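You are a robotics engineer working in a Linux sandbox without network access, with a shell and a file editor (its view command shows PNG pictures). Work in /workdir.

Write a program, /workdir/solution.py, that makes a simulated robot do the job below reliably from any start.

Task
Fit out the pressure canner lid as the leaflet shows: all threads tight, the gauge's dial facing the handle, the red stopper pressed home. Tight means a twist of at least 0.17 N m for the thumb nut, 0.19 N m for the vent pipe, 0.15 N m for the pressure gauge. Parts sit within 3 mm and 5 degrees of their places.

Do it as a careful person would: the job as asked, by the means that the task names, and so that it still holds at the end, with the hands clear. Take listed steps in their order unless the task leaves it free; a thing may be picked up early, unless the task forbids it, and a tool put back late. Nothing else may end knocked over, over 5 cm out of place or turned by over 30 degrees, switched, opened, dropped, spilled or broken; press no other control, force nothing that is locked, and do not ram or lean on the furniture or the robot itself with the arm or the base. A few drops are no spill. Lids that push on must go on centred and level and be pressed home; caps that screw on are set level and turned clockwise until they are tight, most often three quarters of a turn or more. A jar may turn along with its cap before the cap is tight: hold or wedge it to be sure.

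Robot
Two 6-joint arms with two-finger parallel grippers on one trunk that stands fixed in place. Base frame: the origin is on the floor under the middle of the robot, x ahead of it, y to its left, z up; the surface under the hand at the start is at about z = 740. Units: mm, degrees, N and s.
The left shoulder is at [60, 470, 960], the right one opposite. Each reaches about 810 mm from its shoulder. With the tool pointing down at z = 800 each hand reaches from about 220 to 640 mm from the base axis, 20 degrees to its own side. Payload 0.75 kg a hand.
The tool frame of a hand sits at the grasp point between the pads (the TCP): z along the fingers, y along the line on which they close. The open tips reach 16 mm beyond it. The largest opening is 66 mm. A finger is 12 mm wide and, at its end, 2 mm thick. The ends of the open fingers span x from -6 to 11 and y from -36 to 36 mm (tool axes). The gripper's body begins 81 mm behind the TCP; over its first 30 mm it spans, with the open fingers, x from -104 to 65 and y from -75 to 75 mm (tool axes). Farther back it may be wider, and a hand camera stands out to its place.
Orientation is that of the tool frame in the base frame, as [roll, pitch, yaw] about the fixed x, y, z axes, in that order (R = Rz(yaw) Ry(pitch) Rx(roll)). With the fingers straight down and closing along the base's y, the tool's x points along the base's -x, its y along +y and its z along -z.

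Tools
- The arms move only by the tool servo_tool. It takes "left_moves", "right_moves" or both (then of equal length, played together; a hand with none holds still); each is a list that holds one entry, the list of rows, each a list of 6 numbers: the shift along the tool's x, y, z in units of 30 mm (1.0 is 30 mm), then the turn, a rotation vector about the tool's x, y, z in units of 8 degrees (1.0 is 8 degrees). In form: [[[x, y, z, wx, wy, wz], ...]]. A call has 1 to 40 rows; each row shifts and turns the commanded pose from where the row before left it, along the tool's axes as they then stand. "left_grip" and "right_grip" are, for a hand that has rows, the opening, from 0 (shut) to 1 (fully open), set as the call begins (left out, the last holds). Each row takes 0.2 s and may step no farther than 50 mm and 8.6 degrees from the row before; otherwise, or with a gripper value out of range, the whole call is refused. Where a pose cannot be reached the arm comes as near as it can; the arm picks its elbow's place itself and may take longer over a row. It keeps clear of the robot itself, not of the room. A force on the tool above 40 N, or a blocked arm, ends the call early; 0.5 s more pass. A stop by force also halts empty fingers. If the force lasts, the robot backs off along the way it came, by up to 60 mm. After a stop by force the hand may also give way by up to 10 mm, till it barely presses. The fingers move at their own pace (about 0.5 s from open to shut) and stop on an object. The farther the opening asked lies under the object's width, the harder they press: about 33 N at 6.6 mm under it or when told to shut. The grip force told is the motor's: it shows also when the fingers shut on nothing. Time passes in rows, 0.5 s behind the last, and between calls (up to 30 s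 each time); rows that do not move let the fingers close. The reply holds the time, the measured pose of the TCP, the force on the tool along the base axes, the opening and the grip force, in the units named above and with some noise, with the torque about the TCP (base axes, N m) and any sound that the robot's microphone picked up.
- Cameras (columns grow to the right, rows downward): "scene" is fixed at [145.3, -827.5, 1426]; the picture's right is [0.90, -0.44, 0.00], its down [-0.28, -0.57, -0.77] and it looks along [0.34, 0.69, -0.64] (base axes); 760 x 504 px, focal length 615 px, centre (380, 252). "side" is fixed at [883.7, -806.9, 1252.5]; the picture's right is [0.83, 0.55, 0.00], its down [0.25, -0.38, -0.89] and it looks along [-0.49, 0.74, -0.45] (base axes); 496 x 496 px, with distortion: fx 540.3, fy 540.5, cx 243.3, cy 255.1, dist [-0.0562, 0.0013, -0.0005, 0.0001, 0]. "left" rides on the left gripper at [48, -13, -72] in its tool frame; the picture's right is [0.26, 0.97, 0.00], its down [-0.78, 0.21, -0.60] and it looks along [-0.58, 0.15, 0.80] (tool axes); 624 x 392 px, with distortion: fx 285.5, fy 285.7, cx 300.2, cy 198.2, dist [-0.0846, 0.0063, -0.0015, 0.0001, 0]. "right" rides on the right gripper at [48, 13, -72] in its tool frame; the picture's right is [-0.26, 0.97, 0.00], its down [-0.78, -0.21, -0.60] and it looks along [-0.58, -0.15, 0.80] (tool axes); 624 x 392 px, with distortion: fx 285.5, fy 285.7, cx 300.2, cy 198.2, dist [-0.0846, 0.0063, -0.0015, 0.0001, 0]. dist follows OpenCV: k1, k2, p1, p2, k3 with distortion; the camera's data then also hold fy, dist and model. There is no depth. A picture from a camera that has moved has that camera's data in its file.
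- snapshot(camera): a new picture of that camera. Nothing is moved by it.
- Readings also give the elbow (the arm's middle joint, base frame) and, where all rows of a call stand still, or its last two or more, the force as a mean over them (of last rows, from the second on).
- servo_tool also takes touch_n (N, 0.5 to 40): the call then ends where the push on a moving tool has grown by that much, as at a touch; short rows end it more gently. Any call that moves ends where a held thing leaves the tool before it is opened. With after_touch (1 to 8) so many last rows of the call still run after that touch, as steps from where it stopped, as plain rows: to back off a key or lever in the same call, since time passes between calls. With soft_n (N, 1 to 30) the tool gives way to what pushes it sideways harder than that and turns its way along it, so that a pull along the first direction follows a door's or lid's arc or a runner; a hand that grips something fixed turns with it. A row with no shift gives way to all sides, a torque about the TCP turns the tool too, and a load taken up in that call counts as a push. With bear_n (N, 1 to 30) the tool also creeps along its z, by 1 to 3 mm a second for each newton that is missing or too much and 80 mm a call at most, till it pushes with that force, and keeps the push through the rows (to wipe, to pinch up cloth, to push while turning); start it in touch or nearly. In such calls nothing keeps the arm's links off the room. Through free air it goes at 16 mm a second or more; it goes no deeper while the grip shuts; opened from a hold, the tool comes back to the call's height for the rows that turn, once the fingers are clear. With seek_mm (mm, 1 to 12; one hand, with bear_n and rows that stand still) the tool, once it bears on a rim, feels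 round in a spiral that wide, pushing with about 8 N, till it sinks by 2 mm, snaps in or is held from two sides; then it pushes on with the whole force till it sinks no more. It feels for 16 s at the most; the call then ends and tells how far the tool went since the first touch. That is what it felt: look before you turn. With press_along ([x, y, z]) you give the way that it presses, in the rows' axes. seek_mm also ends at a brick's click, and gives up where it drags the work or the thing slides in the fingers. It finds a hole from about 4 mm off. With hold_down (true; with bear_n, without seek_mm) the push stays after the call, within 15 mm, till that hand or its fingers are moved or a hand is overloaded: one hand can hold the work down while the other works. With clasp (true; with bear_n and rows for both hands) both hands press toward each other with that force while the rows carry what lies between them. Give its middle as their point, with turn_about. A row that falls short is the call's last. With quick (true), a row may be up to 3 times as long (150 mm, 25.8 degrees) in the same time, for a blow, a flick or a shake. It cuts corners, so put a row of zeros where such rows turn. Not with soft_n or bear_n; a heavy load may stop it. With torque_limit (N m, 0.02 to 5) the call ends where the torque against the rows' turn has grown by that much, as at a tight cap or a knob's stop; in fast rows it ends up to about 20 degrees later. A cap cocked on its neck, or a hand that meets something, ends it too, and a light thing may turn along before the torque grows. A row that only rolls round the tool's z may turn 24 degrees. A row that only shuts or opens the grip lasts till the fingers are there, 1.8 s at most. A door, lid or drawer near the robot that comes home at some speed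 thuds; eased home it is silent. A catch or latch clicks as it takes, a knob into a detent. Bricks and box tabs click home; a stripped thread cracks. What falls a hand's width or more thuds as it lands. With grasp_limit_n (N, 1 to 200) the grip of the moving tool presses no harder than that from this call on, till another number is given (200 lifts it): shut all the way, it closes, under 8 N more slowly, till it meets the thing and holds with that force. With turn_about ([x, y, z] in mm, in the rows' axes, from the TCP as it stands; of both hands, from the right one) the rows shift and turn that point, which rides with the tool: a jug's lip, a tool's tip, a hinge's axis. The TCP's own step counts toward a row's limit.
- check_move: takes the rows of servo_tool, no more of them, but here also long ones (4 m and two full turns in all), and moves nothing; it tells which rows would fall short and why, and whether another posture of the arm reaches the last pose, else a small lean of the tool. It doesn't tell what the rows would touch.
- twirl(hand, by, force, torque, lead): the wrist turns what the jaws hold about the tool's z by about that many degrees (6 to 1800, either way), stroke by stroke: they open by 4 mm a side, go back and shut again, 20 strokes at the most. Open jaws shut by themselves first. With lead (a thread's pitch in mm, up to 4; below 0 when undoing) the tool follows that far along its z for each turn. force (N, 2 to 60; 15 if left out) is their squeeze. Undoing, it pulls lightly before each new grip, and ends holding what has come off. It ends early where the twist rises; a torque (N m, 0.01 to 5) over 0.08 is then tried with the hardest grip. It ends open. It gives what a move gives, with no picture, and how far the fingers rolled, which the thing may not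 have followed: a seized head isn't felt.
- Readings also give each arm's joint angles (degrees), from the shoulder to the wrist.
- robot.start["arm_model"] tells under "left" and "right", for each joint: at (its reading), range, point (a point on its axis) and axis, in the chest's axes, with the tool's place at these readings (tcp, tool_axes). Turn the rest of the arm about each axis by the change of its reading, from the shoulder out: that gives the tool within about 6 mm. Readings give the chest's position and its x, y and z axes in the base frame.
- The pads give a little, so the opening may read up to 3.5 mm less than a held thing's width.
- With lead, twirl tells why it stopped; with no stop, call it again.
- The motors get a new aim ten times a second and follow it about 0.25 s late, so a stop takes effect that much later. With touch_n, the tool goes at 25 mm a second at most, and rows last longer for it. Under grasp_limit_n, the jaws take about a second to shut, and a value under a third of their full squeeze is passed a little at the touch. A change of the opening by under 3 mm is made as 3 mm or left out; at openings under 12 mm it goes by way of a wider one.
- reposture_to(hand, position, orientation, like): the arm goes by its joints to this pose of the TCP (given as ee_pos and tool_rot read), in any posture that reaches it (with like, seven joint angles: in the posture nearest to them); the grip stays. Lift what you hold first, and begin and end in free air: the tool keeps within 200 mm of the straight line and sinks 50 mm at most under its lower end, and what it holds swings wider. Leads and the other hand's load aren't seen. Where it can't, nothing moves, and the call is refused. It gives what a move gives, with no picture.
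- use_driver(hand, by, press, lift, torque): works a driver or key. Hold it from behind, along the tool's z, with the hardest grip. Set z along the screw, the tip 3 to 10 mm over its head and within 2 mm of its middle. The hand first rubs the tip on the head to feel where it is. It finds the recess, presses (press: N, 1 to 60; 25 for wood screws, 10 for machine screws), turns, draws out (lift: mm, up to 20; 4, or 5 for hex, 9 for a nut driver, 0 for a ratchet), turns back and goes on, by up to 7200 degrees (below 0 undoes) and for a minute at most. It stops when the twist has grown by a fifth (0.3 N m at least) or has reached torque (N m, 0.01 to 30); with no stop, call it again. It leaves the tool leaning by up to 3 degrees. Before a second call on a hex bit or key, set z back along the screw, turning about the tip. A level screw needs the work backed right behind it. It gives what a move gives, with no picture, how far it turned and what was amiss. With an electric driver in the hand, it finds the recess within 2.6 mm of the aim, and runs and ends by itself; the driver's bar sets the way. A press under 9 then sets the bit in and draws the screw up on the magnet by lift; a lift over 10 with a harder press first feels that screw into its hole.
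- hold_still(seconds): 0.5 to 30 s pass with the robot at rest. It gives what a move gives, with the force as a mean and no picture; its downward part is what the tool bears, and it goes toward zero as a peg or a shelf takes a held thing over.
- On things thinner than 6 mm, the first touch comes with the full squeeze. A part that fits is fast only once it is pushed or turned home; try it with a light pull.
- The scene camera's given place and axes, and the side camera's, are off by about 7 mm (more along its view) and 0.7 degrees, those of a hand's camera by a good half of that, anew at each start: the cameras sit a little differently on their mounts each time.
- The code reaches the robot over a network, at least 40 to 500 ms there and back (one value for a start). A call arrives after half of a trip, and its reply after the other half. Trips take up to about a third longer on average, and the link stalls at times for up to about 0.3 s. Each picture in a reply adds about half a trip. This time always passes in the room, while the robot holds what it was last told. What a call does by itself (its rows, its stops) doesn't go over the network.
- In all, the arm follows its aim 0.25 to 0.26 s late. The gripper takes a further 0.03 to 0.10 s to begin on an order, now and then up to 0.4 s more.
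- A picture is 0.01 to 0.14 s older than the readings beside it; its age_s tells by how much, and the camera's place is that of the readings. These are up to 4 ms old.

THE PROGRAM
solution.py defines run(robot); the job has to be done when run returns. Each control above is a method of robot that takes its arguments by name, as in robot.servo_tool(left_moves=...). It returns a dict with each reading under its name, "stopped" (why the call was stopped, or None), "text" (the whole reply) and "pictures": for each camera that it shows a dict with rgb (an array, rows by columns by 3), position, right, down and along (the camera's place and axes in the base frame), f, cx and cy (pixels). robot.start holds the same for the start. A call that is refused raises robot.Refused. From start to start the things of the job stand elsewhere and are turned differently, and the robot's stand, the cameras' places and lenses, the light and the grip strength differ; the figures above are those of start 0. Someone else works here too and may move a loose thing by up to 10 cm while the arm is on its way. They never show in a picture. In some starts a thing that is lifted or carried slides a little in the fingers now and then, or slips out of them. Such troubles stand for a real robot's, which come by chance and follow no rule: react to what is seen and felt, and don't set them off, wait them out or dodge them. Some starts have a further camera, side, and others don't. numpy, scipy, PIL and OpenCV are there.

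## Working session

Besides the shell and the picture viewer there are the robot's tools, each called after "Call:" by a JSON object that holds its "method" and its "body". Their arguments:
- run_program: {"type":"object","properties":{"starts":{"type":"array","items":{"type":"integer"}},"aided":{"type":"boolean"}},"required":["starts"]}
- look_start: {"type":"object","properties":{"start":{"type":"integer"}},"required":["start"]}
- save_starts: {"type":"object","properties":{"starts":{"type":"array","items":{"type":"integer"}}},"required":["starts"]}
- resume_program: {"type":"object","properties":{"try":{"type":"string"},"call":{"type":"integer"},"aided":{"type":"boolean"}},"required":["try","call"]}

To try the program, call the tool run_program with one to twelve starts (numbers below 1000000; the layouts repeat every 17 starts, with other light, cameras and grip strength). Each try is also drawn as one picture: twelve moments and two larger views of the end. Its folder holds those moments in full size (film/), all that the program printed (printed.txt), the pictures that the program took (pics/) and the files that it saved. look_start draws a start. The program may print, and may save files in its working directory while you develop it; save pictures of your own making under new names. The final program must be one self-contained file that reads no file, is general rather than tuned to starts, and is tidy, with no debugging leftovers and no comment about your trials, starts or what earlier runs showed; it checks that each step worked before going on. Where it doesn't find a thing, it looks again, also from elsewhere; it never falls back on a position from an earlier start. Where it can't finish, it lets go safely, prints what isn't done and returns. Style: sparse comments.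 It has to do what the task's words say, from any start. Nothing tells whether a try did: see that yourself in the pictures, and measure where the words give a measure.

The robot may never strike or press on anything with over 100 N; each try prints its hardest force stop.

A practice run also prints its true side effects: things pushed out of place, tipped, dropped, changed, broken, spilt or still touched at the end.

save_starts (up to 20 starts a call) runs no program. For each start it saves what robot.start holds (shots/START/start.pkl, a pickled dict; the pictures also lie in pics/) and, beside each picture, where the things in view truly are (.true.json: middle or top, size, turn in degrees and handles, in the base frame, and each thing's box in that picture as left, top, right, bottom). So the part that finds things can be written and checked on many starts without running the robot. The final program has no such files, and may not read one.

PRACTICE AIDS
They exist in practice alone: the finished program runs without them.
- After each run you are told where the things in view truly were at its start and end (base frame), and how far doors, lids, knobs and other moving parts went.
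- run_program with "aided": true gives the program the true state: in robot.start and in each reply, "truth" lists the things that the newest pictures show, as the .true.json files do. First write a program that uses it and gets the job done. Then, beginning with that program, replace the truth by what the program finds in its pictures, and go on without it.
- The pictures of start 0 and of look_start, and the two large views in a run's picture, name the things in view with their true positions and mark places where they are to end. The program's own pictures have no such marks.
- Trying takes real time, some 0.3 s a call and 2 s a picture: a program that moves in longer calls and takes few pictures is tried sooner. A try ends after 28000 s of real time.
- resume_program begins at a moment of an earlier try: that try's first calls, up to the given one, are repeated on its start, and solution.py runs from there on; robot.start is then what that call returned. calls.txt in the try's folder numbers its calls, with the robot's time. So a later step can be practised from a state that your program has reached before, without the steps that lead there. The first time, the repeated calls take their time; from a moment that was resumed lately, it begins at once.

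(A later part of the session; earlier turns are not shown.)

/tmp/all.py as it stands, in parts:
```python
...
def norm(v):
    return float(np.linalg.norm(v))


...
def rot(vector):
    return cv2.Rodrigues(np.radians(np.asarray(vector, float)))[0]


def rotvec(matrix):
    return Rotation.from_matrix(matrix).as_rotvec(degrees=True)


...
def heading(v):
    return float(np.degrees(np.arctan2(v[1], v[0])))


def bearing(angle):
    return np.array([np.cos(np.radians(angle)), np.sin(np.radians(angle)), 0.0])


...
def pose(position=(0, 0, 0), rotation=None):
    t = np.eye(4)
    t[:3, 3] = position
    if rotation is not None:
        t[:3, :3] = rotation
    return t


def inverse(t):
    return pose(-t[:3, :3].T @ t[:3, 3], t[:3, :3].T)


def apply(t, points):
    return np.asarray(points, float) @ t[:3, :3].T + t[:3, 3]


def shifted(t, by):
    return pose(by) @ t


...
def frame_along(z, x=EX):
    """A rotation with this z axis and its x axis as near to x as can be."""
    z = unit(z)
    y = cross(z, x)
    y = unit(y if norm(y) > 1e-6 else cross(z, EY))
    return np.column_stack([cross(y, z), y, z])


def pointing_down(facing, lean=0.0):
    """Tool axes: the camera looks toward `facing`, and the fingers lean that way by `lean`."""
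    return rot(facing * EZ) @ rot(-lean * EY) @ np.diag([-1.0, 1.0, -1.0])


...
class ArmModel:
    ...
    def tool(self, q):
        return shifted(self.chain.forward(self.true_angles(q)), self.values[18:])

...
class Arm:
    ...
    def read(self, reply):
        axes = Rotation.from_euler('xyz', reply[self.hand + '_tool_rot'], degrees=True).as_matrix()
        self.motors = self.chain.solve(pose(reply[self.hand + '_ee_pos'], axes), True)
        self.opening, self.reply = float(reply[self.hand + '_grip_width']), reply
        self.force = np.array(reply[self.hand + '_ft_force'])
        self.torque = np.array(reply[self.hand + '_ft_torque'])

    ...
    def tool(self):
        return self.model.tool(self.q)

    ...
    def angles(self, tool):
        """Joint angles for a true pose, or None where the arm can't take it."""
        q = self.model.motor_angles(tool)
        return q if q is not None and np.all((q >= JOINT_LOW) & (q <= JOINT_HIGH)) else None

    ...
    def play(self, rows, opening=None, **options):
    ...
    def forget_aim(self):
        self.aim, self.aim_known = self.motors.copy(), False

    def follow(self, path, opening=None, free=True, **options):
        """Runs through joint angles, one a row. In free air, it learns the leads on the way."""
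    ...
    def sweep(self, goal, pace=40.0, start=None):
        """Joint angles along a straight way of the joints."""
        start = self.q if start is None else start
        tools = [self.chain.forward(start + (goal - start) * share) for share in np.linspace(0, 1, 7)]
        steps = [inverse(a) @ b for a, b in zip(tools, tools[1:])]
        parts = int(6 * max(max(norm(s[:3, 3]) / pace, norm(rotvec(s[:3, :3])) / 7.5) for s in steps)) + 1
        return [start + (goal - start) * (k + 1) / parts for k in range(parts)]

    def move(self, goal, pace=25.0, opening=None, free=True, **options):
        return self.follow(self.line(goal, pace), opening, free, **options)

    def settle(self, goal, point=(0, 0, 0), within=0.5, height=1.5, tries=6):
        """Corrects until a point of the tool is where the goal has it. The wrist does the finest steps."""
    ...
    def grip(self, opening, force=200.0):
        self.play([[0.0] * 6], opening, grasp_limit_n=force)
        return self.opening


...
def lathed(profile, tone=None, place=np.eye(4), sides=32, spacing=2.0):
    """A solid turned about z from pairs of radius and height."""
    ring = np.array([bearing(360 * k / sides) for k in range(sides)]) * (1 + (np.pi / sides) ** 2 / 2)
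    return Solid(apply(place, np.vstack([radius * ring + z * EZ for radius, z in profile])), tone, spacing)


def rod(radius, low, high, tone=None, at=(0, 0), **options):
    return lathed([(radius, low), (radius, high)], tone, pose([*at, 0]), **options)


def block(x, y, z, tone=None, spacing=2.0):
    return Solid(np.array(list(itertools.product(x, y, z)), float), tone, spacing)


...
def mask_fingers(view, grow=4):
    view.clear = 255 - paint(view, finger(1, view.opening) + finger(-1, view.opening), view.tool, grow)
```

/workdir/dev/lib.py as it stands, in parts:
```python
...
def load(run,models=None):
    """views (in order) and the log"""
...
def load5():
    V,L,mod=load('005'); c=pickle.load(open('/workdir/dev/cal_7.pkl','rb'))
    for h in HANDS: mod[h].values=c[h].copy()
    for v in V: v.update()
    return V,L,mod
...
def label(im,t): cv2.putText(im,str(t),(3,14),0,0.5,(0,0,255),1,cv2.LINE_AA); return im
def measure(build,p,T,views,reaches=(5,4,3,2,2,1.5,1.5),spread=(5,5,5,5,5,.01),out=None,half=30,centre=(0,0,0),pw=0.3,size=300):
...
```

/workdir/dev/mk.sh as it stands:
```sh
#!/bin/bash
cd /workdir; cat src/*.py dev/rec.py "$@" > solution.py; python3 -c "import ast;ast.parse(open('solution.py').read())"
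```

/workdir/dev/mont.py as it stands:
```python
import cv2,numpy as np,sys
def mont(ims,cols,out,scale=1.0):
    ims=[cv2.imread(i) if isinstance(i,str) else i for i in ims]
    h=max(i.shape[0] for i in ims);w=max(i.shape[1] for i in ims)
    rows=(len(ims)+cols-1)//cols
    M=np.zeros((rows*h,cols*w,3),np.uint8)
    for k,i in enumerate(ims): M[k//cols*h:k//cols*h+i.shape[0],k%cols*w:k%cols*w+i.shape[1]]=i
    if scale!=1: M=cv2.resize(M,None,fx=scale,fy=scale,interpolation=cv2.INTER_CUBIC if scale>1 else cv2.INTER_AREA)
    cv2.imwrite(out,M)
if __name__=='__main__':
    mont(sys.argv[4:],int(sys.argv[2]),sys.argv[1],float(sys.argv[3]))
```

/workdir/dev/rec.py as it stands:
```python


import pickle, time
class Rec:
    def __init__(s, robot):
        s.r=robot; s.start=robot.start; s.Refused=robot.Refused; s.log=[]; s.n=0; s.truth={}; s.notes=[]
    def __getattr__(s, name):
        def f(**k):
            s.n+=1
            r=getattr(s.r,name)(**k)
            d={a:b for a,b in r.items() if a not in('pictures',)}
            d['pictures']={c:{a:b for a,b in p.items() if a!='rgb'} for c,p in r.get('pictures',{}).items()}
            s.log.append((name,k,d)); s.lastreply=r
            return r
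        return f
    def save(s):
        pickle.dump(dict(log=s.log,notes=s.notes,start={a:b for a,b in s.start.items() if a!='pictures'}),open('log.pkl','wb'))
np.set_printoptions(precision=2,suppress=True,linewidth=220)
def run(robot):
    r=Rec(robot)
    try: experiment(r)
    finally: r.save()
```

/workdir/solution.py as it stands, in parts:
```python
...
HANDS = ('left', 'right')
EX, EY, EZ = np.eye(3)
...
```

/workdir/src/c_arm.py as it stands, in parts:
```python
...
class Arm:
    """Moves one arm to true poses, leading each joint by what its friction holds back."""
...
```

View /workdir/v/a.png

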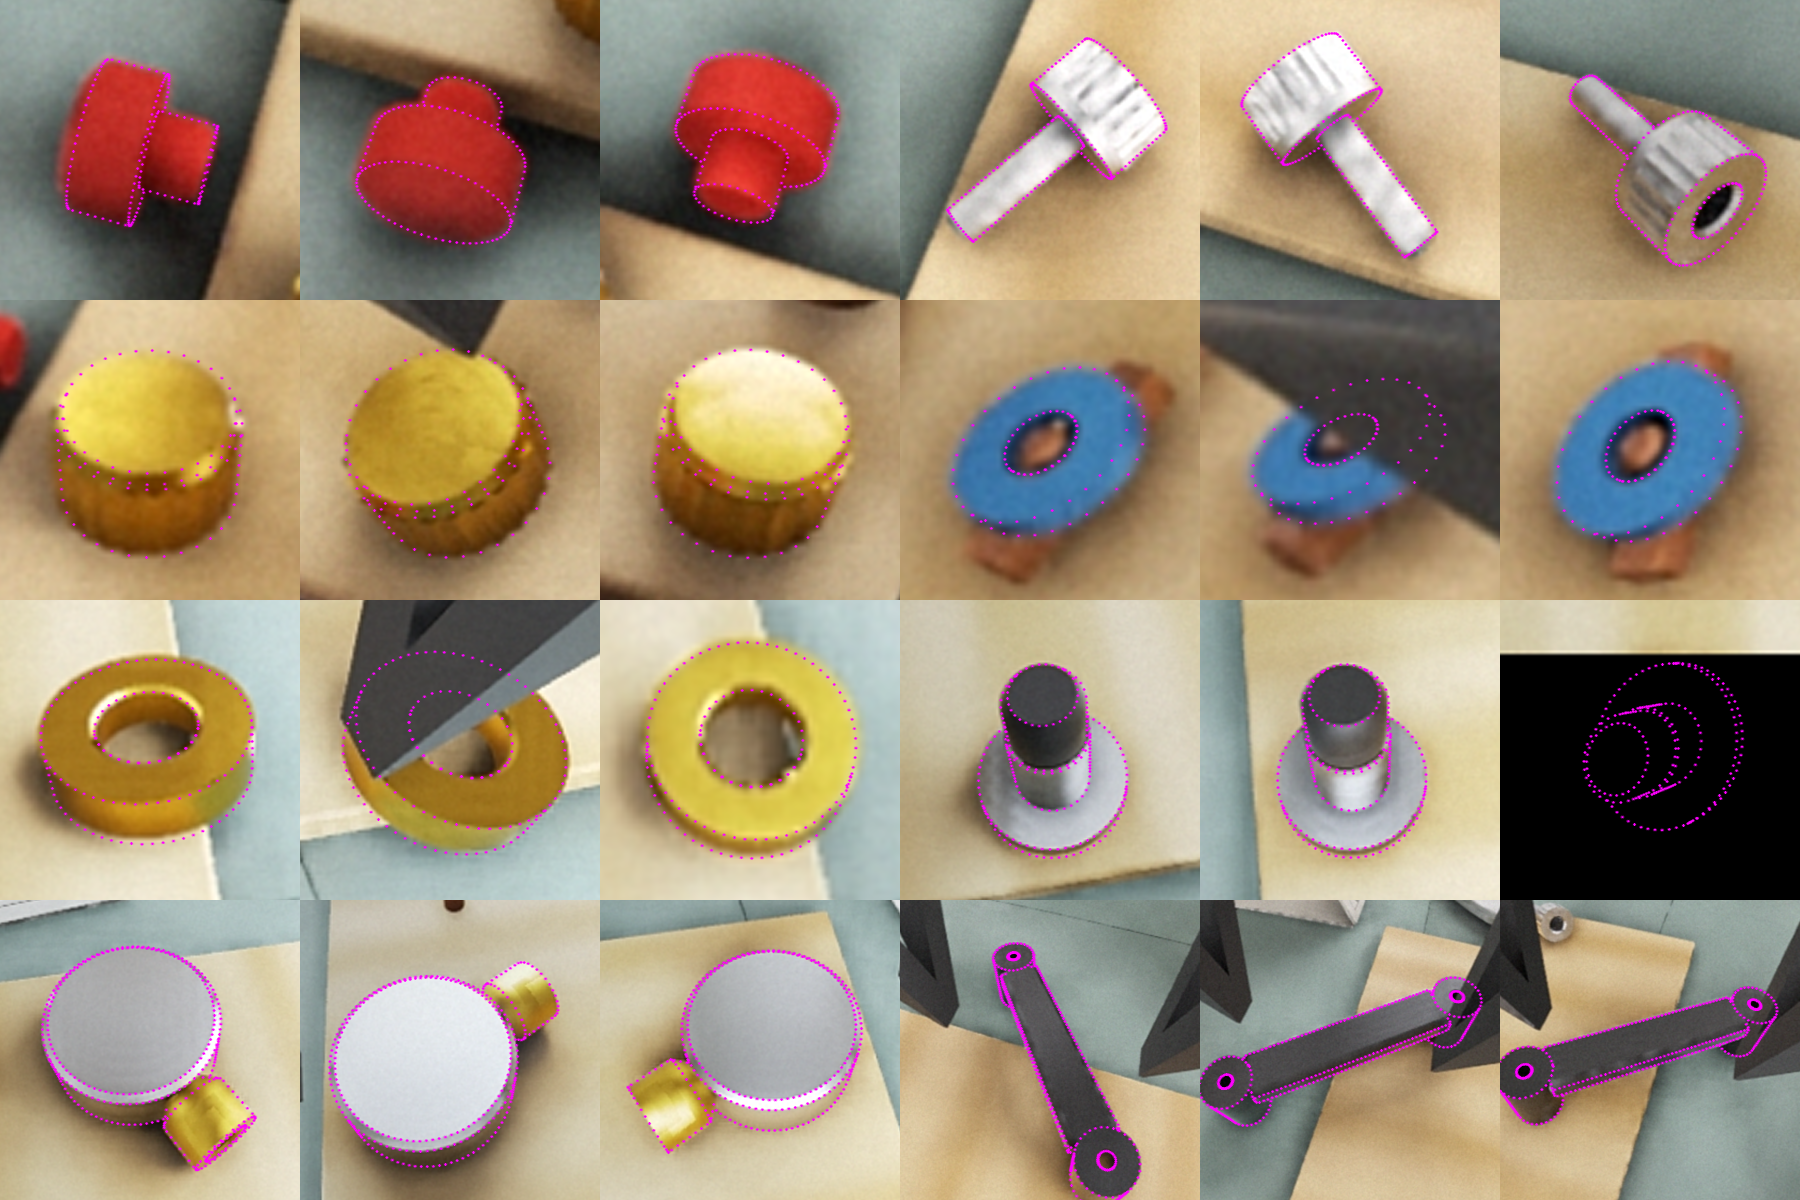

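```bash
cd /workdir && cat > dev/t7.py <<'E'
exec(open('/workdir/dev/lib.py').read())
V,L,mod=load5()
for v in V: mask_fingers(v)
g=lambda ids:[V[i] for i in ids]
vs=g([31,32,33,34,35,36,41,49,50,51,52,53,55])
ims=[]
for c,h in (((334.3,48.9),0),((482.7,20.7),0)):
    p,T,im=measure(lambda p:[rod(p[0],-8,p[1],spacing=1),lathed([(p[2],p[1]),(p[2],p[3]),(p[4],p[5])],spacing=1,sides=24)],[14,0,5,11,4.3,12],pose([*c,784]),vs,spread=(5,5,.01,.1,.1,.01),half=22,size=225); ims+=[im[k] for k in (0,3,5,6,7,9,10,11)]
p,T,im=measure(lambda p:[rod(p[0],-8,p[1],spacing=1),rod(p[2],p[1],p[1]+.05)],[13,0,5.5],pose([341,-30.6,786]),vs,spread=(5,5,.01,.1,.1,.01),half=22,size=225); ims+=[im[k] for k in (2,3,4,6,7,8,11,12)]
for c in ((406.5,78),(407.7,-37.6)):
    p,T,im=measure(lambda p:[rod(p[0],p[1],p[2],spacing=1,sides=16)],[3,-1,42],pose([*c,778]),vs,spread=(5,5,.01,.1,.1,.01),half=28,size=225,centre=(0,0,21)); ims+=[im[k] for k in (0,1,2,3,5,7,9,11)]
mont(ims,8,'v/a.png')
p,T,im=measure(lambda p:[rod(p[0],0,p[1],sides=90,spacing=10),lathed([(p[2],p[1]),(p[3],p[4])],sides=90,spacing=10)],[135,6,128,108,36],pose([407,20,742]),vs+g([3,4,5,8,12,13,14,17]),(8,6,5,4,3,2,2),spread=(5,5,.01,.1,.1,.01),half=170,size=500,centre=(0,0,30))
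mont([im[k] for k in(3,5,11,14,16,20)],3,'v/b.png')
E
time python3 dev/t7.py
```

```text
med 0.30 p [13.54  0.26  4.73 11.95  3.95 12.97] at [334.48  49.43 784.  ] z [0. 0. 1.] x [ 1.  0. -0.]
med 0.50 p [13.47  0.46  4.29 13.38  4.24 12.51] at [482.85  20.55 784.  ] z [0. 0. 1.] x [ 1. -0. -0.]
med 0.30 p [12.92  1.64  5.85] at [341.11 -30.46 786.  ] z [-0. -0.  1.] x [1. 0. 0.]
med 0.30 p [ 2.83  0.58 43.36] at [406.26  77.85 778.  ] z [-0.  0.  1.] x [1. 0. 0.]
med 0.30 p [ 2.48  0.41 42.75] at [407.43 -37.72 778.  ] z [0. 0. 1.] x [ 1. -0. -0.]
med 0.60 p [135.48  10.35 127.   108.52  35.18] at [406.89  19.85 742.  ] z [0. 0. 1.] x [ 1. -0. -0.]
real	0m10.689s
user	0m10.390s
sys	0m0.397s
```

View /workdir/v/a.png

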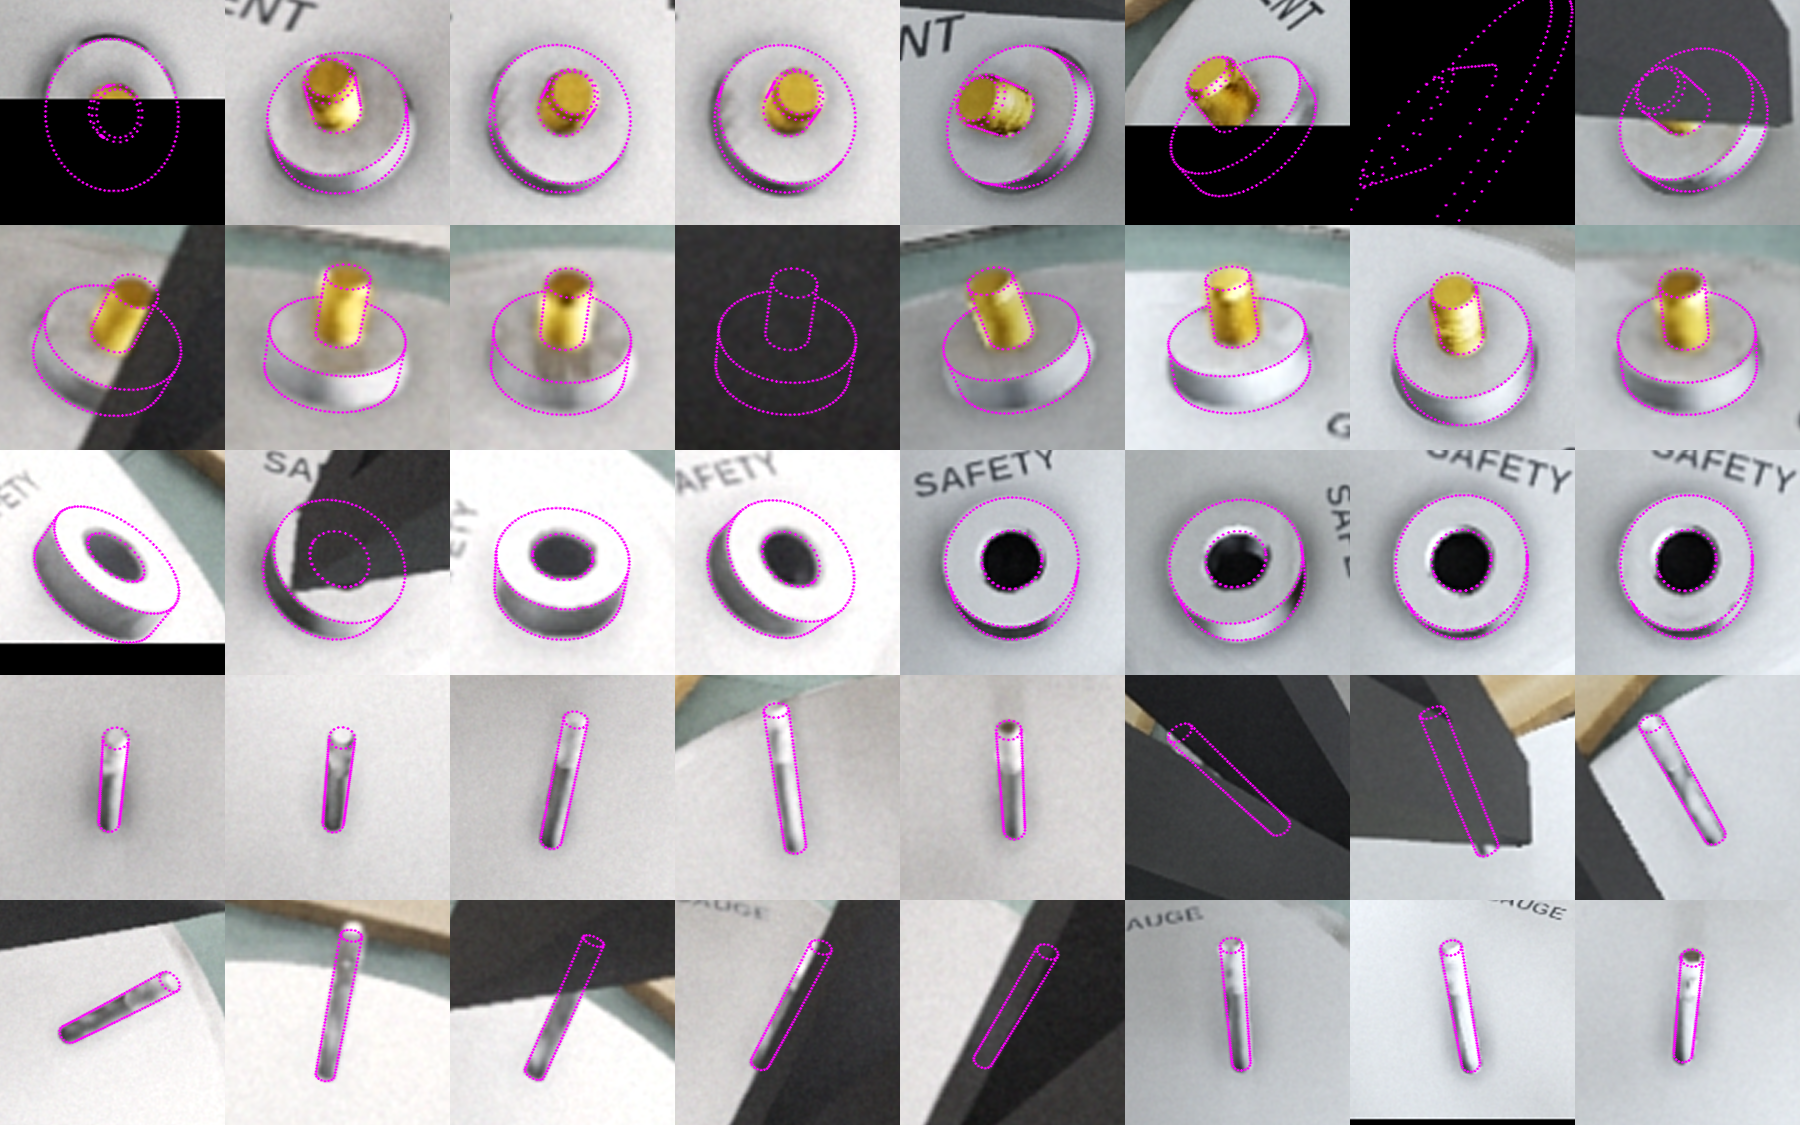

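View /workdir/v/b.png

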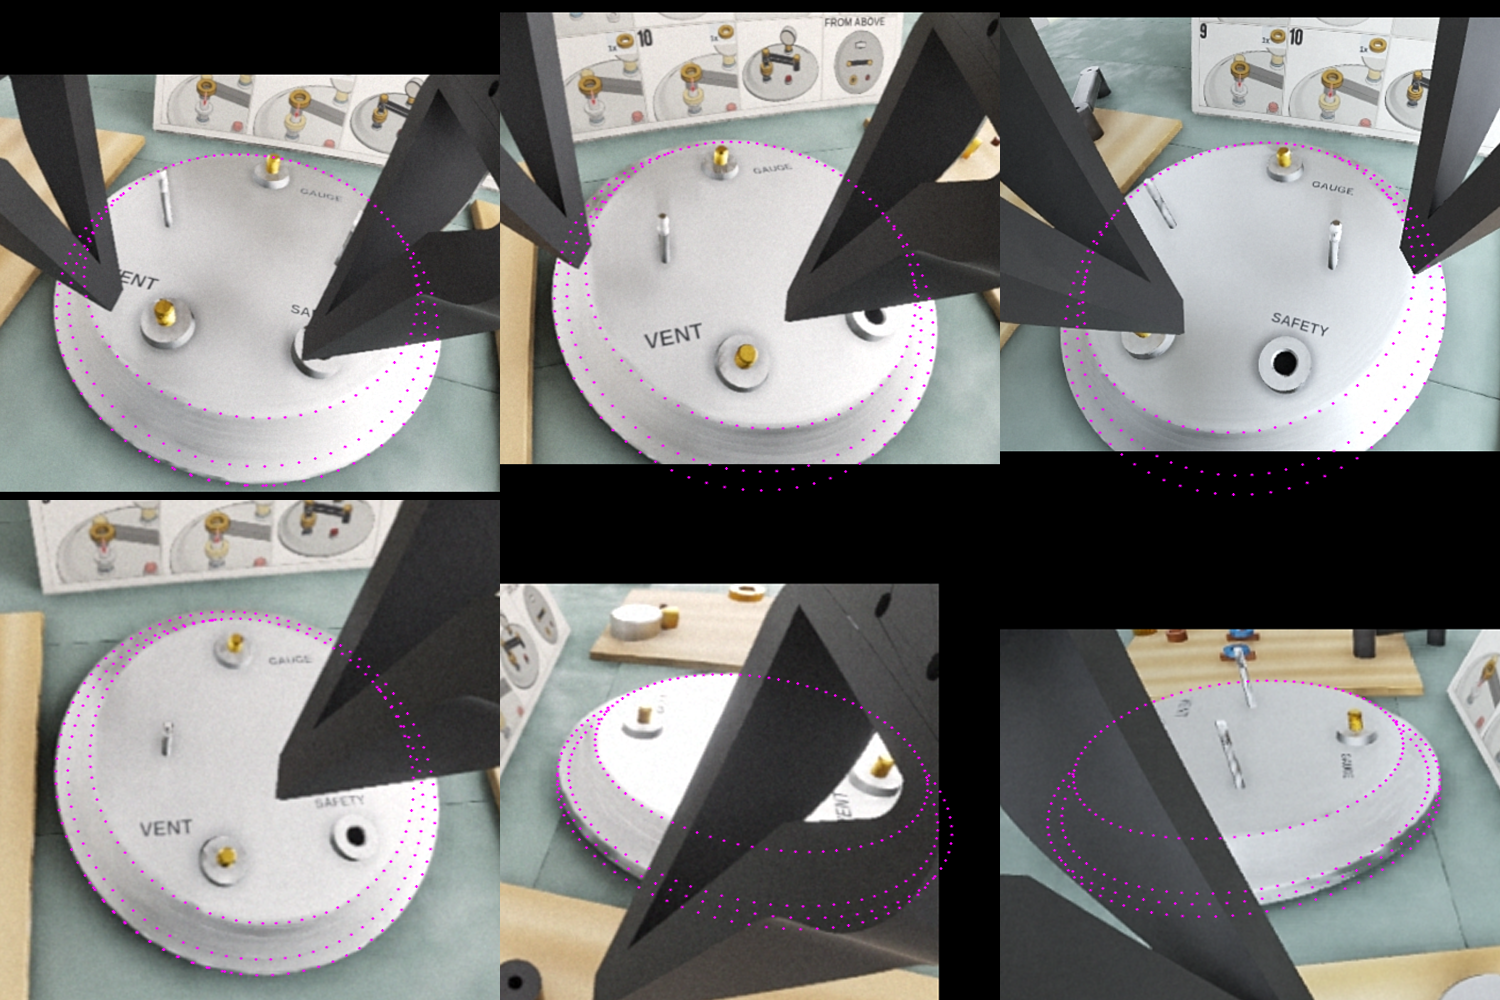

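```bash
cd /workdir && cat >> dev/lib.py <<'E'
import json
def layout(s):
    T={}
    for f in glob.glob(f'/workdir/shots/{s}/pics/*.true.json'):
        for t in json.load(open(f))['things']: T[(t['name'],tuple(t['centre']))]=t
    return [T[k] for k in sorted(T)]
E
python3 - <<'E'
exec(open('/workdir/dev/lib.py').read())
def lean(p,s):
    d=norm(np.array(p[:2])-[60,470*s])
    for th in range(0,91):
        if np.hypot(d-199.7*np.sin(np.radians(th)),p[2]+199.7*np.cos(np.radians(th))-960)<600: return th
    return 99
ims=[]
for s in range(17):
    T=layout(s); lid=[t for t in T if t['name']=='canner lid'][0]; P=pose(lid['centre'][:2]+[740],rot([0,0,lid['yaw']+90]))
    o=''
    for n,p in dict(sL=(0,58,100),sR=(0,-58,100),vent=(-72,30,90),gauge=(76,0,125),safe=(-66,-50,70)).items():
        o+=' %s %2d/%2d'%(n,lean(apply(P,p),1),lean(apply(P,p),-1))
    print('%2d'%s,lid['centre'][:2],o,'|',' '.join('%s%d'%(t['name'].split()[-1][:3],min(lean(t['centre'],1),lean(t['centre'],-1))) for t in T if t['name'].split()[-1] not in('lid','board','leaflet','t-shirt') and min(lean(t['centre'],1),lean(t['centre'],-1))>0))
    im=np.full((330,560,3),255,np.uint8); k=.45
    px=lambda p:(int(280-k*p[1]),int(330-k*(p[0]-150)))
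    for sd in(1,-1): cv2.circle(im,px((60,470*sd)),int(595*k),(200,200,200),1)
    for t in T:
        n=t['name']; c=np.array(t['centre'])
        if 'size' not in t: cv2.polylines(im,[np.array([px(p) for p in t['corners']])],True,(255,150,100)); continue
        a,b,h=t['size']; R=rot([0,0,t['yaw']])
        if n=='canner lid':
            cv2.circle(im,px(c),int(135*k),(90,90,90),1)
            for p in((0,58,0),(0,-58,0),(-72,30,0),(76,0,0),(-66,-50,0)): cv2.circle(im,px(apply(P,p)),3,(0,0,0),1)
        elif 'board' in n or 'leaflet' in n or 'handle' in n:
            cv2.polylines(im,[np.array([px(c+R@[i*a/2,j*b/2,0]) for i,j in((1,1),(1,-1),(-1,-1),(-1,1))])],True,(0,0,0) if 'handle' in n else(60,150,200),1)
        else:
            col={'nut':(0,170,230),'washer':(255,0,0),'pipe':(0,150,0),'stopper':(0,0,255),'gauge':(150,0,150),'regulator':(50,50,50),'ring':(0,120,200)}[n.split()[-1]]
            cv2.circle(im,px(c),int(max(a,h)/2*k),col,-1 if t['tilt']<3 else 1)
    ims.append(label(im,s))
mont(ims,4,'v/a.png',0.85)
E
```

```text
 0 [506.0, -105.0]  sL 25/ 6 sR 63/ 0 vent 20/ 0 gauge 61/14 safe 43/ 0 | 
 1 [399.0, -92.0]  sL  4/ 0 sR 33/ 0 vent  0/ 0 gauge 32/ 0 safe 21/ 0 | 
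 2 [450.0, -7.0]  sL  0/17 sR 20/ 0 vent  0/ 0 gauge 22/19 safe  6/ 0 | 
 3 [516.0, -2.0]  sL  6/29 sR 32/ 7 vent  0/ 8 gauge 35/36 safe 18/ 0 | han13
 4 [449.0, 50.0]  sL  0/30 sR  7/ 4 vent  0/10 gauge 10/33 safe  0/ 0 | 
 5 [458.0, -47.0]  sL 26/10 sR  9/ 0 vent  4/16 gauge 38/ 0 safe  0/ 0 | han5
 6 [495.0, -6.0]  sL  2/24 sR 28/ 1 vent  0/ 4 gauge 31/30 safe 15/ 0 | han8
 7 [406.0, 19.0]  sL  0/16 sR  6/ 0 vent  0/ 0 gauge  8/16 safe  0/ 0 | 
 8 [522.0, -8.0]  sL  9/30 sR 34/ 6 vent  0/ 9 gauge 38/35 safe 19/ 0 | reg2
 9 [468.0, -52.0]  sL  7/10 sR 34/ 0 vent  1/ 0 gauge 36/15 safe 21/ 0 | 
10 [491.0, 1.0]  sL 25/ 0 sR  2/27 vent 34/20 gauge  0/ 1 safe 17/37 | han16
11 [525.0, -100.0]  sL 29/11 sR 67/ 0 vent 21/ 0 gauge 69/19 safe 44/ 0 | han22
12 [451.0, -3.0]  sL  0/18 sR 19/ 0 vent  0/ 0 gauge 22/20 safe  5/ 0 | 
13 [397.0, 59.0]  sL  0/24 sR  0/ 0 vent  0/ 7 gauge  0/24 safe  0/ 0 | 
14 [490.0, -5.0]  sL  2/24 sR 27/ 0 vent  0/ 5 gauge 30/28 safe 12/ 0 | han2
15 [452.0, 87.0]  sL  0/42 sR  0/12 vent  0/22 gauge  5/40 safe  0/ 2 | 
16 [512.0, 5.0]  sL  5/32 sR 28/ 5 vent  0/12 gauge 34/34 safe 12/ 0 | han10 reg4
```

View /workdir/v/a.png

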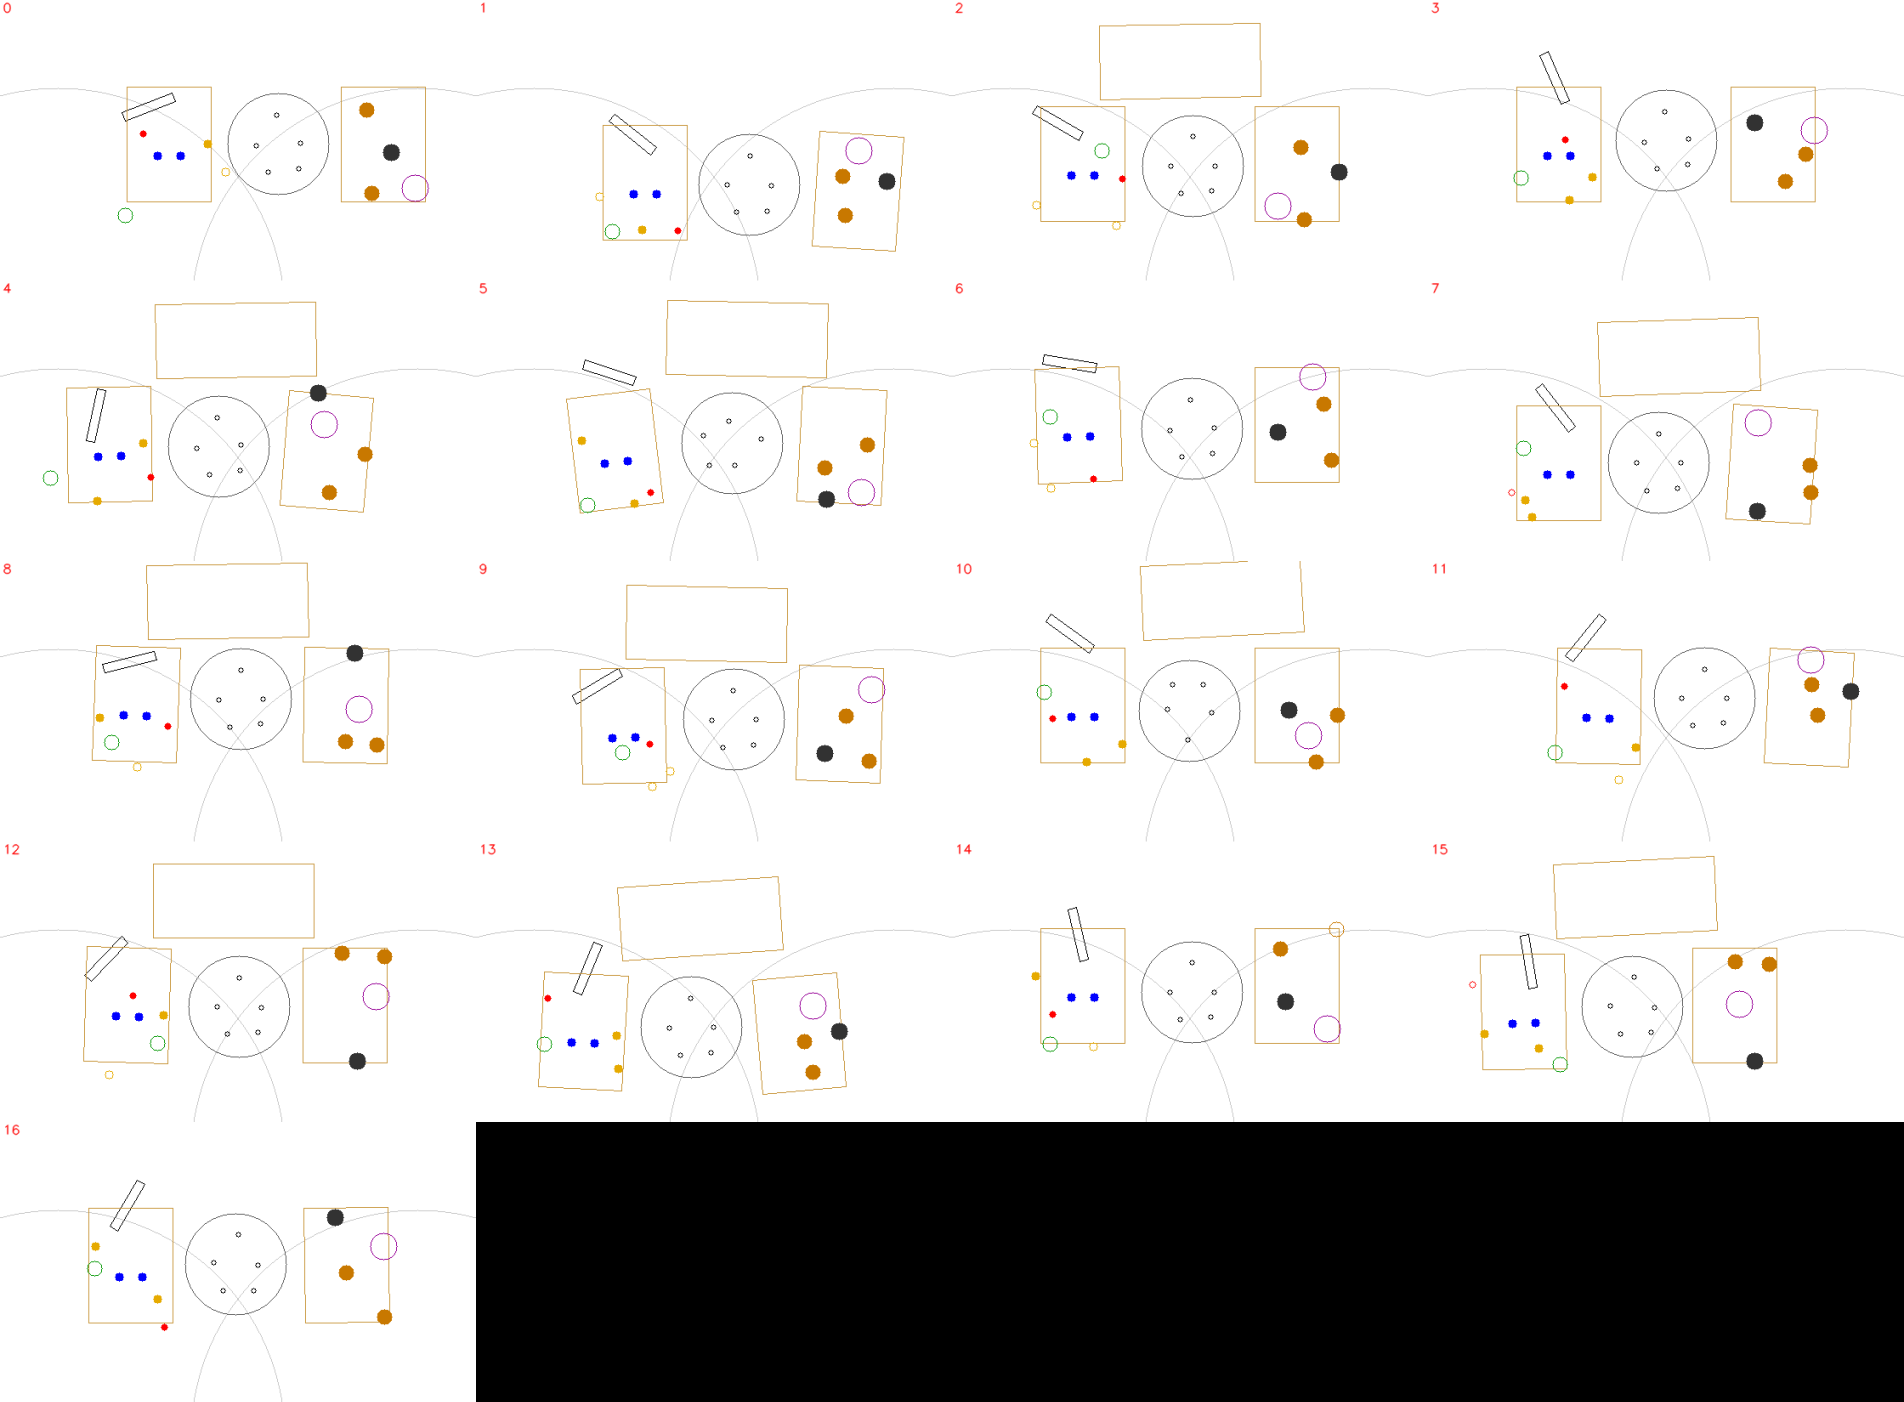

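```bash
cd /workdir && cat > src/e_parts.py <<'E'


# ---------------------------------------------------------------- the lid and its parts

# Each part's frame has its origin at the middle of its foot and z up, as it stands when fitted.
# The lid's x axis points to the gauge's port.
LID_RADIUS, LID_TOP = 135.0, 36.3
STUDS = [np.array([0.0, 58.0, 80.0]), np.array([0.0, -58.0, 80.0])]
GAUGE_PORT, VENT_PORT = np.array([76.0, 0.0, 55.5]), np.array([-72.0, 30.0, 55.5])
SAFETY_PORT = np.array([-66.0, -50.0, 46.0])
BOSS_TOP = 43.0


def mouth(radius, z, at=(0, 0)):
    return rod(radius, z - 0.06, z + 0.06, 'hole', at, sides=20)


def port(at):
    return [rod(13.5, LID_TOP, BOSS_TOP, 'steel', at[:2]),
            lathed([(4.7, BOSS_TOP), (4.7, at[2] - 1), (4.0, at[2])], 'brass', pose([*at[:2], 0]), 20, 1.0)]


LID = [rod(LID_RADIUS, 0, 9, 'steel', sides=90, spacing=10),
       lathed([(127, 9), (108, LID_TOP)], 'steel', sides=90, spacing=50),
       rod(12.9, LID_TOP, SAFETY_PORT[2], 'steel', SAFETY_PORT[:2]), mouth(5.8, SAFETY_PORT[2], SAFETY_PORT[:2]),
       *port(GAUGE_PORT), *port(VENT_PORT), *(rod(2.8, LID_TOP, s[2], 'steel', s[:2], sides=16) for s in STUDS)]
SHAPES = {
    'handle': [block((-10.5, 10.5), (-49, 49), (24, 32), 'dark', 4.0), *(rod(12, 0, 34, 'dark', s[:2]) for s in STUDS),
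               *(mouth(3.3, 34, s[:2]) for s in STUDS)],
    'nut': [rod(12.2, 0, 13.4, 'brass'), rod(11.2, 13.4, 16, 'brass'), mouth(3.6, 0)],
    'washer': [rod(12.5, 0, 4, 'blue'), mouth(5.3, 0), mouth(5.3, 4)],
    'pipe': [rod(12.3, 0, 14.4, 'steel'), rod(4, 14.4, 43.5, 'steel', sides=20), mouth(6.0, 0)],
    'gauge': [lathed([(26, -11), (28, -9), (28, 9), (26, 11)], 'steel', pose([0, 0, 46], rot(90 * EY)), 48, 4.0),
              lathed([(11.1, 0), (11.1, 14.6), (5.4, 20.3)], 'brass'), mouth(6.0, 0)],
    'stopper': [lathed([(10.3, 8), (10.3, 16.2), (5, 18)], 'red'), rod(5.3, 0, 8, 'red', sides=20)],
    'regulator': [rod(18.9, 0, 5, 'steel'), rod(9.4, 5, 28, 'steel'), lathed([(9, 28), (9, 42.5), (7, 46)], 'dark')],
    'ring': [rod(21, 0, 10, 'brass', sides=48), mouth(10.6, 0), mouth(10.6, 10)]}
E
cat > dev/x.py <<'E'
CAL={}
def setup(r,start):
    arms={h:Arm(r,h) for h in HANDS}
    for h in HANDS: arms[h].model.values=np.array(CAL[start][h])
    return arms
def tr(r,name,near=None):
    T=[t for t in (r.lastreply if r.log else r.start).get('truth',[]) if name in t['name'] and 'size' in t]
    return [(t['centre'],t['yaw'],t['tilt']) for t in T]
def to(a,T,**k):
    q=a.angles(T)
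    if q is None: print('unreachable',T[:3,3]); return False
    s=a.follow(a.sweep(q),**k)
    if s: print(s)
    return True
def park(a): to(a,pose([250,450*a.side,1030],pointing_down(0)))
def hop(a,T,z=900,**k):
    if a.tool[2,3]<z-20: a.move(shifted(a.tool,(z-a.tool[2,3])*EZ))
    to(a,shifted(T,max(z-T[2,3],0)*EZ),**k); a.move(T)
def look(a):
    v=a.look(); mask_fingers(v); return v
def eye(a,p,facing,up=70,lean=0):
    G=pose(np.array(p)+up*EZ-bearing(facing)*(up-16)*0.4,pointing_down(facing,lean))
    hop(a,G,G[2,3]+10); return look(a)
def hold_pose(p,facing,lean=0,at=(1,0,11)):
    R=pointing_down(facing,lean); return pose(np.array(p)-R@np.array(at,float),R)
def in_hand(a,kind,G):
    v=look(a); T,s,C=fit(SHAPES[kind],v.tool@G,[v],(4,.4,4,1,8,1),(14,10,6,4,3,2,2),v.tool[:3,:3])
    G2=inverse(v.tool)@T; print('in hand',kind,'%.2f'%s,G2[:3,3],'was',G[:3,3],'turn',rotvec(G2[:3,:3]@G[:3,:3].T),'open',a.opening)
    a.robot.notes.append((a.robot.n,kind,T)); return G2
def show(a,tag,G=np.eye(4),ref=np.zeros(3)):
    T=a.tool@G; print('%-8s #%d t=%.1f'%(tag,a.robot.n,a.reply['clock']),T[:3,3]-ref,'tilt',T[:2,2]*57.3,'F',a.force,'M',a.torque,'w',a.opening,a.reply['stopped'] or '')
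def extra(a):
    print('   TEXT:',' | '.join(l for l in a.reply['text'].split('\n') if not l.startswith(('left_','right_','chest','clock')))[:700])
E
python3 - <<'E'
import pickle
c=pickle.load(open('/workdir/dev/cal_7.pkl','rb'))
open('/workdir/dev/x.py','a').write('CAL[7]=%r\n'%{h:c[h].round(4).tolist() for h in c})
E
cat > dev/e6.py <<'E'
def experiment(r):
    arms=setup(r,7); a=arms['left']
    for b in arms.values(): park(b)
    lid=pose([406.9,20,741.5],rot(.55*EZ))
    H=pose([548.5,289.8,748.9],frame_along([.05,.07,1],[.62,-.78,0]))
    vs=[eye(a,[550,289,780],f) for f in(-52,20)]
    H,s,_=fit(SHAPES['handle'],H,vs); print('handle',s,H[:3,3],H[:3,2])
    # closing axis = handle x; tool x = -handle y
    R=H[:3,:3]@pointing_down(-90); T=pose(apply(H,[0,0,27])-R@[2,0,8],R)
    if abs(a.angles(T)[5])>120: R=H[:3,:3]@pointing_down(90); T=pose(apply(H,[0,0,27])-R@[2,0,8],R)
    hop(a,shifted(T,25*EZ),850,opening=45); a.settle(shifted(T,25*EZ)); a.move(T,8); a.settle(T); show(a,'pre',ref=T[:3,3])
    G=inverse(a.tool)@H
    a.grip(0); show(a,'shut',ref=T[:3,3]); a.move(shifted(a.tool,80*EZ)); G=in_hand(a,'handle',G)
    goals=[lid@pose([0,0,LID_TOP],rot(k*EZ)) for k in(0,180)]
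    goal=min(goals,key=lambda g:abs(a.angles(shifted(g,50*EZ)@inverse(G))[5])); top=shifted(goal,(80-LID_TOP)*EZ)
    hop(a,shifted(top,25*EZ)@inverse(G),880); v=look(a)
    l2,s,_=fit(LID,lid,[v],(3,3,1,.1,.1,2)); print('lid',s,l2[:3,3],heading(l2[:3,0]))
    a.move(shifted(top,6*EZ)@inverse(G),8); print(a.settle(shifted(top,5*EZ)@inverse(G),G[:3,3])); show(a,'above',G,top[:3,3]); G=in_hand(a,'handle',G)
    for dz in(2,-1,-4,-7):
        a.move(shifted(top,dz*EZ)@inverse(G),2,free=False); show(a,'down%d'%dz,G,top[:3,3])
    G=in_hand(a,'handle',G)
    if (a.tool@G)[2,3]-top[2,3]>-3:
        a.play([[0.]*6]*3,bear_n=6,seek_mm=4); extra(a); show(a,'seek',G,top[:3,3]); a.forget_aim(); G=in_hand(a,'handle',G)
    for dz in(-15,-25,-35,-42,-46):
        a.move(shifted(top,dz*EZ)@inverse(G),4,free=False); show(a,'down%d'%dz,G,top[:3,3])
    G=in_hand(a,'handle',G)
    a.grip(45); a.move(shifted(a.tool,70*EZ)); look(a); print(tr(r,'handle'),tr(r,'canner lid'))
E
dev/mk.sh dev/x.py dev/e6.py
```

```text
(no output)
```

Call:
{"method": "run_program", "body": {"starts": [7], "aided": true}}

```text
start 7: the program ran to its end; ended at 52 s after 52 calls; force stops 0; side effects: none; picture: runs/006_start7/film.png
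truly, at the start (base frame, mm): canner lid middle [406.0, 19.0, 780.0], turned -90.0 degrees; bridge handle middle [550.0, 289.0, 763.0], turned 38.0 degrees; sealing washer middle [375.0, 310.0, 759.0], turned -90.0 degrees; sealing washer middle [375.0, 250.0, 759.0], turned -90.0 degrees; pressure regulator middle [281.0, -238.0, 773.0], turned 161.0 degrees; weight ring middle [399.0, -377.0, 755.0], turned 94.0 degrees; weight ring middle [328.0, -378.0, 755.0], turned 89.0 degrees; thumb nut middle [310.0, 368.0, 758.0], turned 61.0 degrees; thumb nut middle [265.0, 349.0, 758.0], turned 159.0 degrees; vent pipe middle [445.0, 373.0, 759.0], turned 67.0 degrees; pressure gauge middle [512.0, -240.0, 761.0], turned 114.0 degrees; safety stopper middle [328.0, 404.0, 751.0], turned -178.0 degrees; canner parts board middle [405.0, 280.0, 751.0], turned -90.0 degrees; canner lid leaflet middle [684.0, -34.0, 873.0], turned -88.0 degrees; canner parts board middle [403.0, -277.0, 749.0], turned -94.0 degrees
truly, at the end (base frame, mm): canner lid middle [406.0, 19.0, 780.0], turned -90.0 degrees; bridge handle middle [406.0, 19.0, 793.0], turned -90.0 degrees; sealing washer middle [375.0, 310.0, 759.0], turned -90.0 degrees; sealing washer middle [375.0, 250.0, 759.0], turned -90.0 degrees; pressure regulator middle [281.0, -238.0, 773.0], turned 161.0 degrees; weight ring middle [399.0, -377.0, 755.0], turned 94.0 degrees; weight ring middle [328.0, -378.0, 755.0], turned 89.0 degrees; thumb nut middle [310.0, 368.0, 758.0], turned 61.0 degrees; thumb nut middle [265.0, 349.0, 758.0], turned 159.0 degrees; vent pipe middle [445.0, 373.0, 759.0], turned 67.0 degrees; pressure gauge middle [512.0, -240.0, 761.0], turned 114.0 degrees; safety stopper middle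 [328.0, 404.0, 751.0], turned -178.0 degrees; canner lid leaflet middle [684.0, -34.0, 873.0], turned -88.0 degrees; canner parts board middle [405.0, 280.0, 751.0], turned -90.0 degrees; canner parts board middle [403.0, -277.0, 749.0], turned -94.0 degrees; blue t-shirt middle [585.0, -566.0, 768.0], its own corners (two of the hem, then the upper outer ends) [[522.0, -548.0, 742.0], [551.0, -635.0, 742.0], [581.0, -662.0, 741.0], [541.0, -484.0, 741.0]], the middle of its top edge [685.0, -587.0, 742.0], 20% lying open
handle 0.7054044085156453 [548.94 289.85 748.17] [0.05 0.07 1.  ]
pre      #23 t=25.7 [-0.48 -0.99 -1.47] tilt [-2.61 -4.2 ] F [10.7 -3.7 -7.5] M [-0.01 -0.33 -0.03] w 45.0 
shut     #24 t=26.7 [-1.59 -0.61 -1.17] tilt [-2.95 -4.08] F [ 5.3 -1.5 -0.8] M [-0.11 -0.33  0.03] w 21.1 
in hand handle 0.67 [ 0.86  0.55 36.42] was [ 1.06  0.62 33.44] turn [-0.69  0.25  0.01] open 21.1
lid 0.4536217779962415 [406.99  19.8  741.42] 0.5235996722498275
False
above    #37 t=40.4 [ 0.3  -0.81  3.69] tilt [0.67 0.36] F [-11.1  14.3  -1.4] M [-0.25 -0.07 -0.01] w 21.1 
in hand handle 0.67 [ 0.95  0.59 35.94] was [ 0.86  0.55 36.42] turn [-0.32  0.63 -0.3 ] open 21.1
down2    #39 t=41.5 [ 0.3   1.04 -0.97] tilt [-0.02 -0.36] F [ 15.8 -20.9  -2.1] M [0.27 0.21 0.03] w 21.1 
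down-1   #40 t=42.3 [ 0.36  0.48 -0.47] tilt [-0.11 -0.26] F [-3.3  5.1 -4.7] M [-0.06 -0.21 -0.06] w 21.1 
down-4   #41 t=43.3 [ 0.74  0.55 -3.05] tilt [ 0.09 -0.07] F [ 0.9 -2.4  4. ] M [0.27 0.17 0.05] w 21.1 
down-7   #42 t=44.5 [ 0.09  1.01 -9.72] tilt [ 0.39 -0.38] F [-3.5  5.3  1.8] M [ 0.18  0.23 -0.02] w 21.1 
in hand handle 0.67 [ 1.45  0.64 35.75] was [ 0.95  0.59 35.94] turn [-0.13 -0.39  0.1 ] open 21.1
down-15  #44 t=45.7 [  0.86   0.72 -15.76] tilt [-0.13 -0.15] F [ 1.  -1.7  3.8] M [0.2  0.28 0.03] w 21.1 
down-25  #45 t=46.9 [  0.43   0.87 -26.24] tilt [-0.03 -0.26] F [ 2.4 -2.4  4.2] M [ 0.34  0.15 -0.02] w 21.1 
down-35  #46 t=48.0 [ -0.09   0.89 -35.12] tilt [ 0.06 -0.16] F [ 1.1 -2.6  4. ] M [0.31 0.12 0.01] w 21.1 
down-42  #47 t=49.0 [  0.14   0.98 -42.4 ] tilt [ 0.06 -0.16] F [-5.9  6.4  4.6] M [0.13 0.11 0.02] w 21.1 
down-46  #48 t=49.8 [  0.24   0.98 -42.4 ] tilt [ 0.06 -0.16] F [-5.1  4.4  8.3] M [0.47 0.2  0.09] w 21.1 
in hand handle 0.68 [ 1.32  0.71 36.19] was [ 1.45  0.64 35.75] turn [-0.03 -0.25  0.07] open 21.1
[([406.0, 19.0, 793.0], -90.0, 0)] [([406.0, 19.0, 780.0], -90.0, 0), ([684.0, -34.0, 873.0], -88.0, 0)]
```

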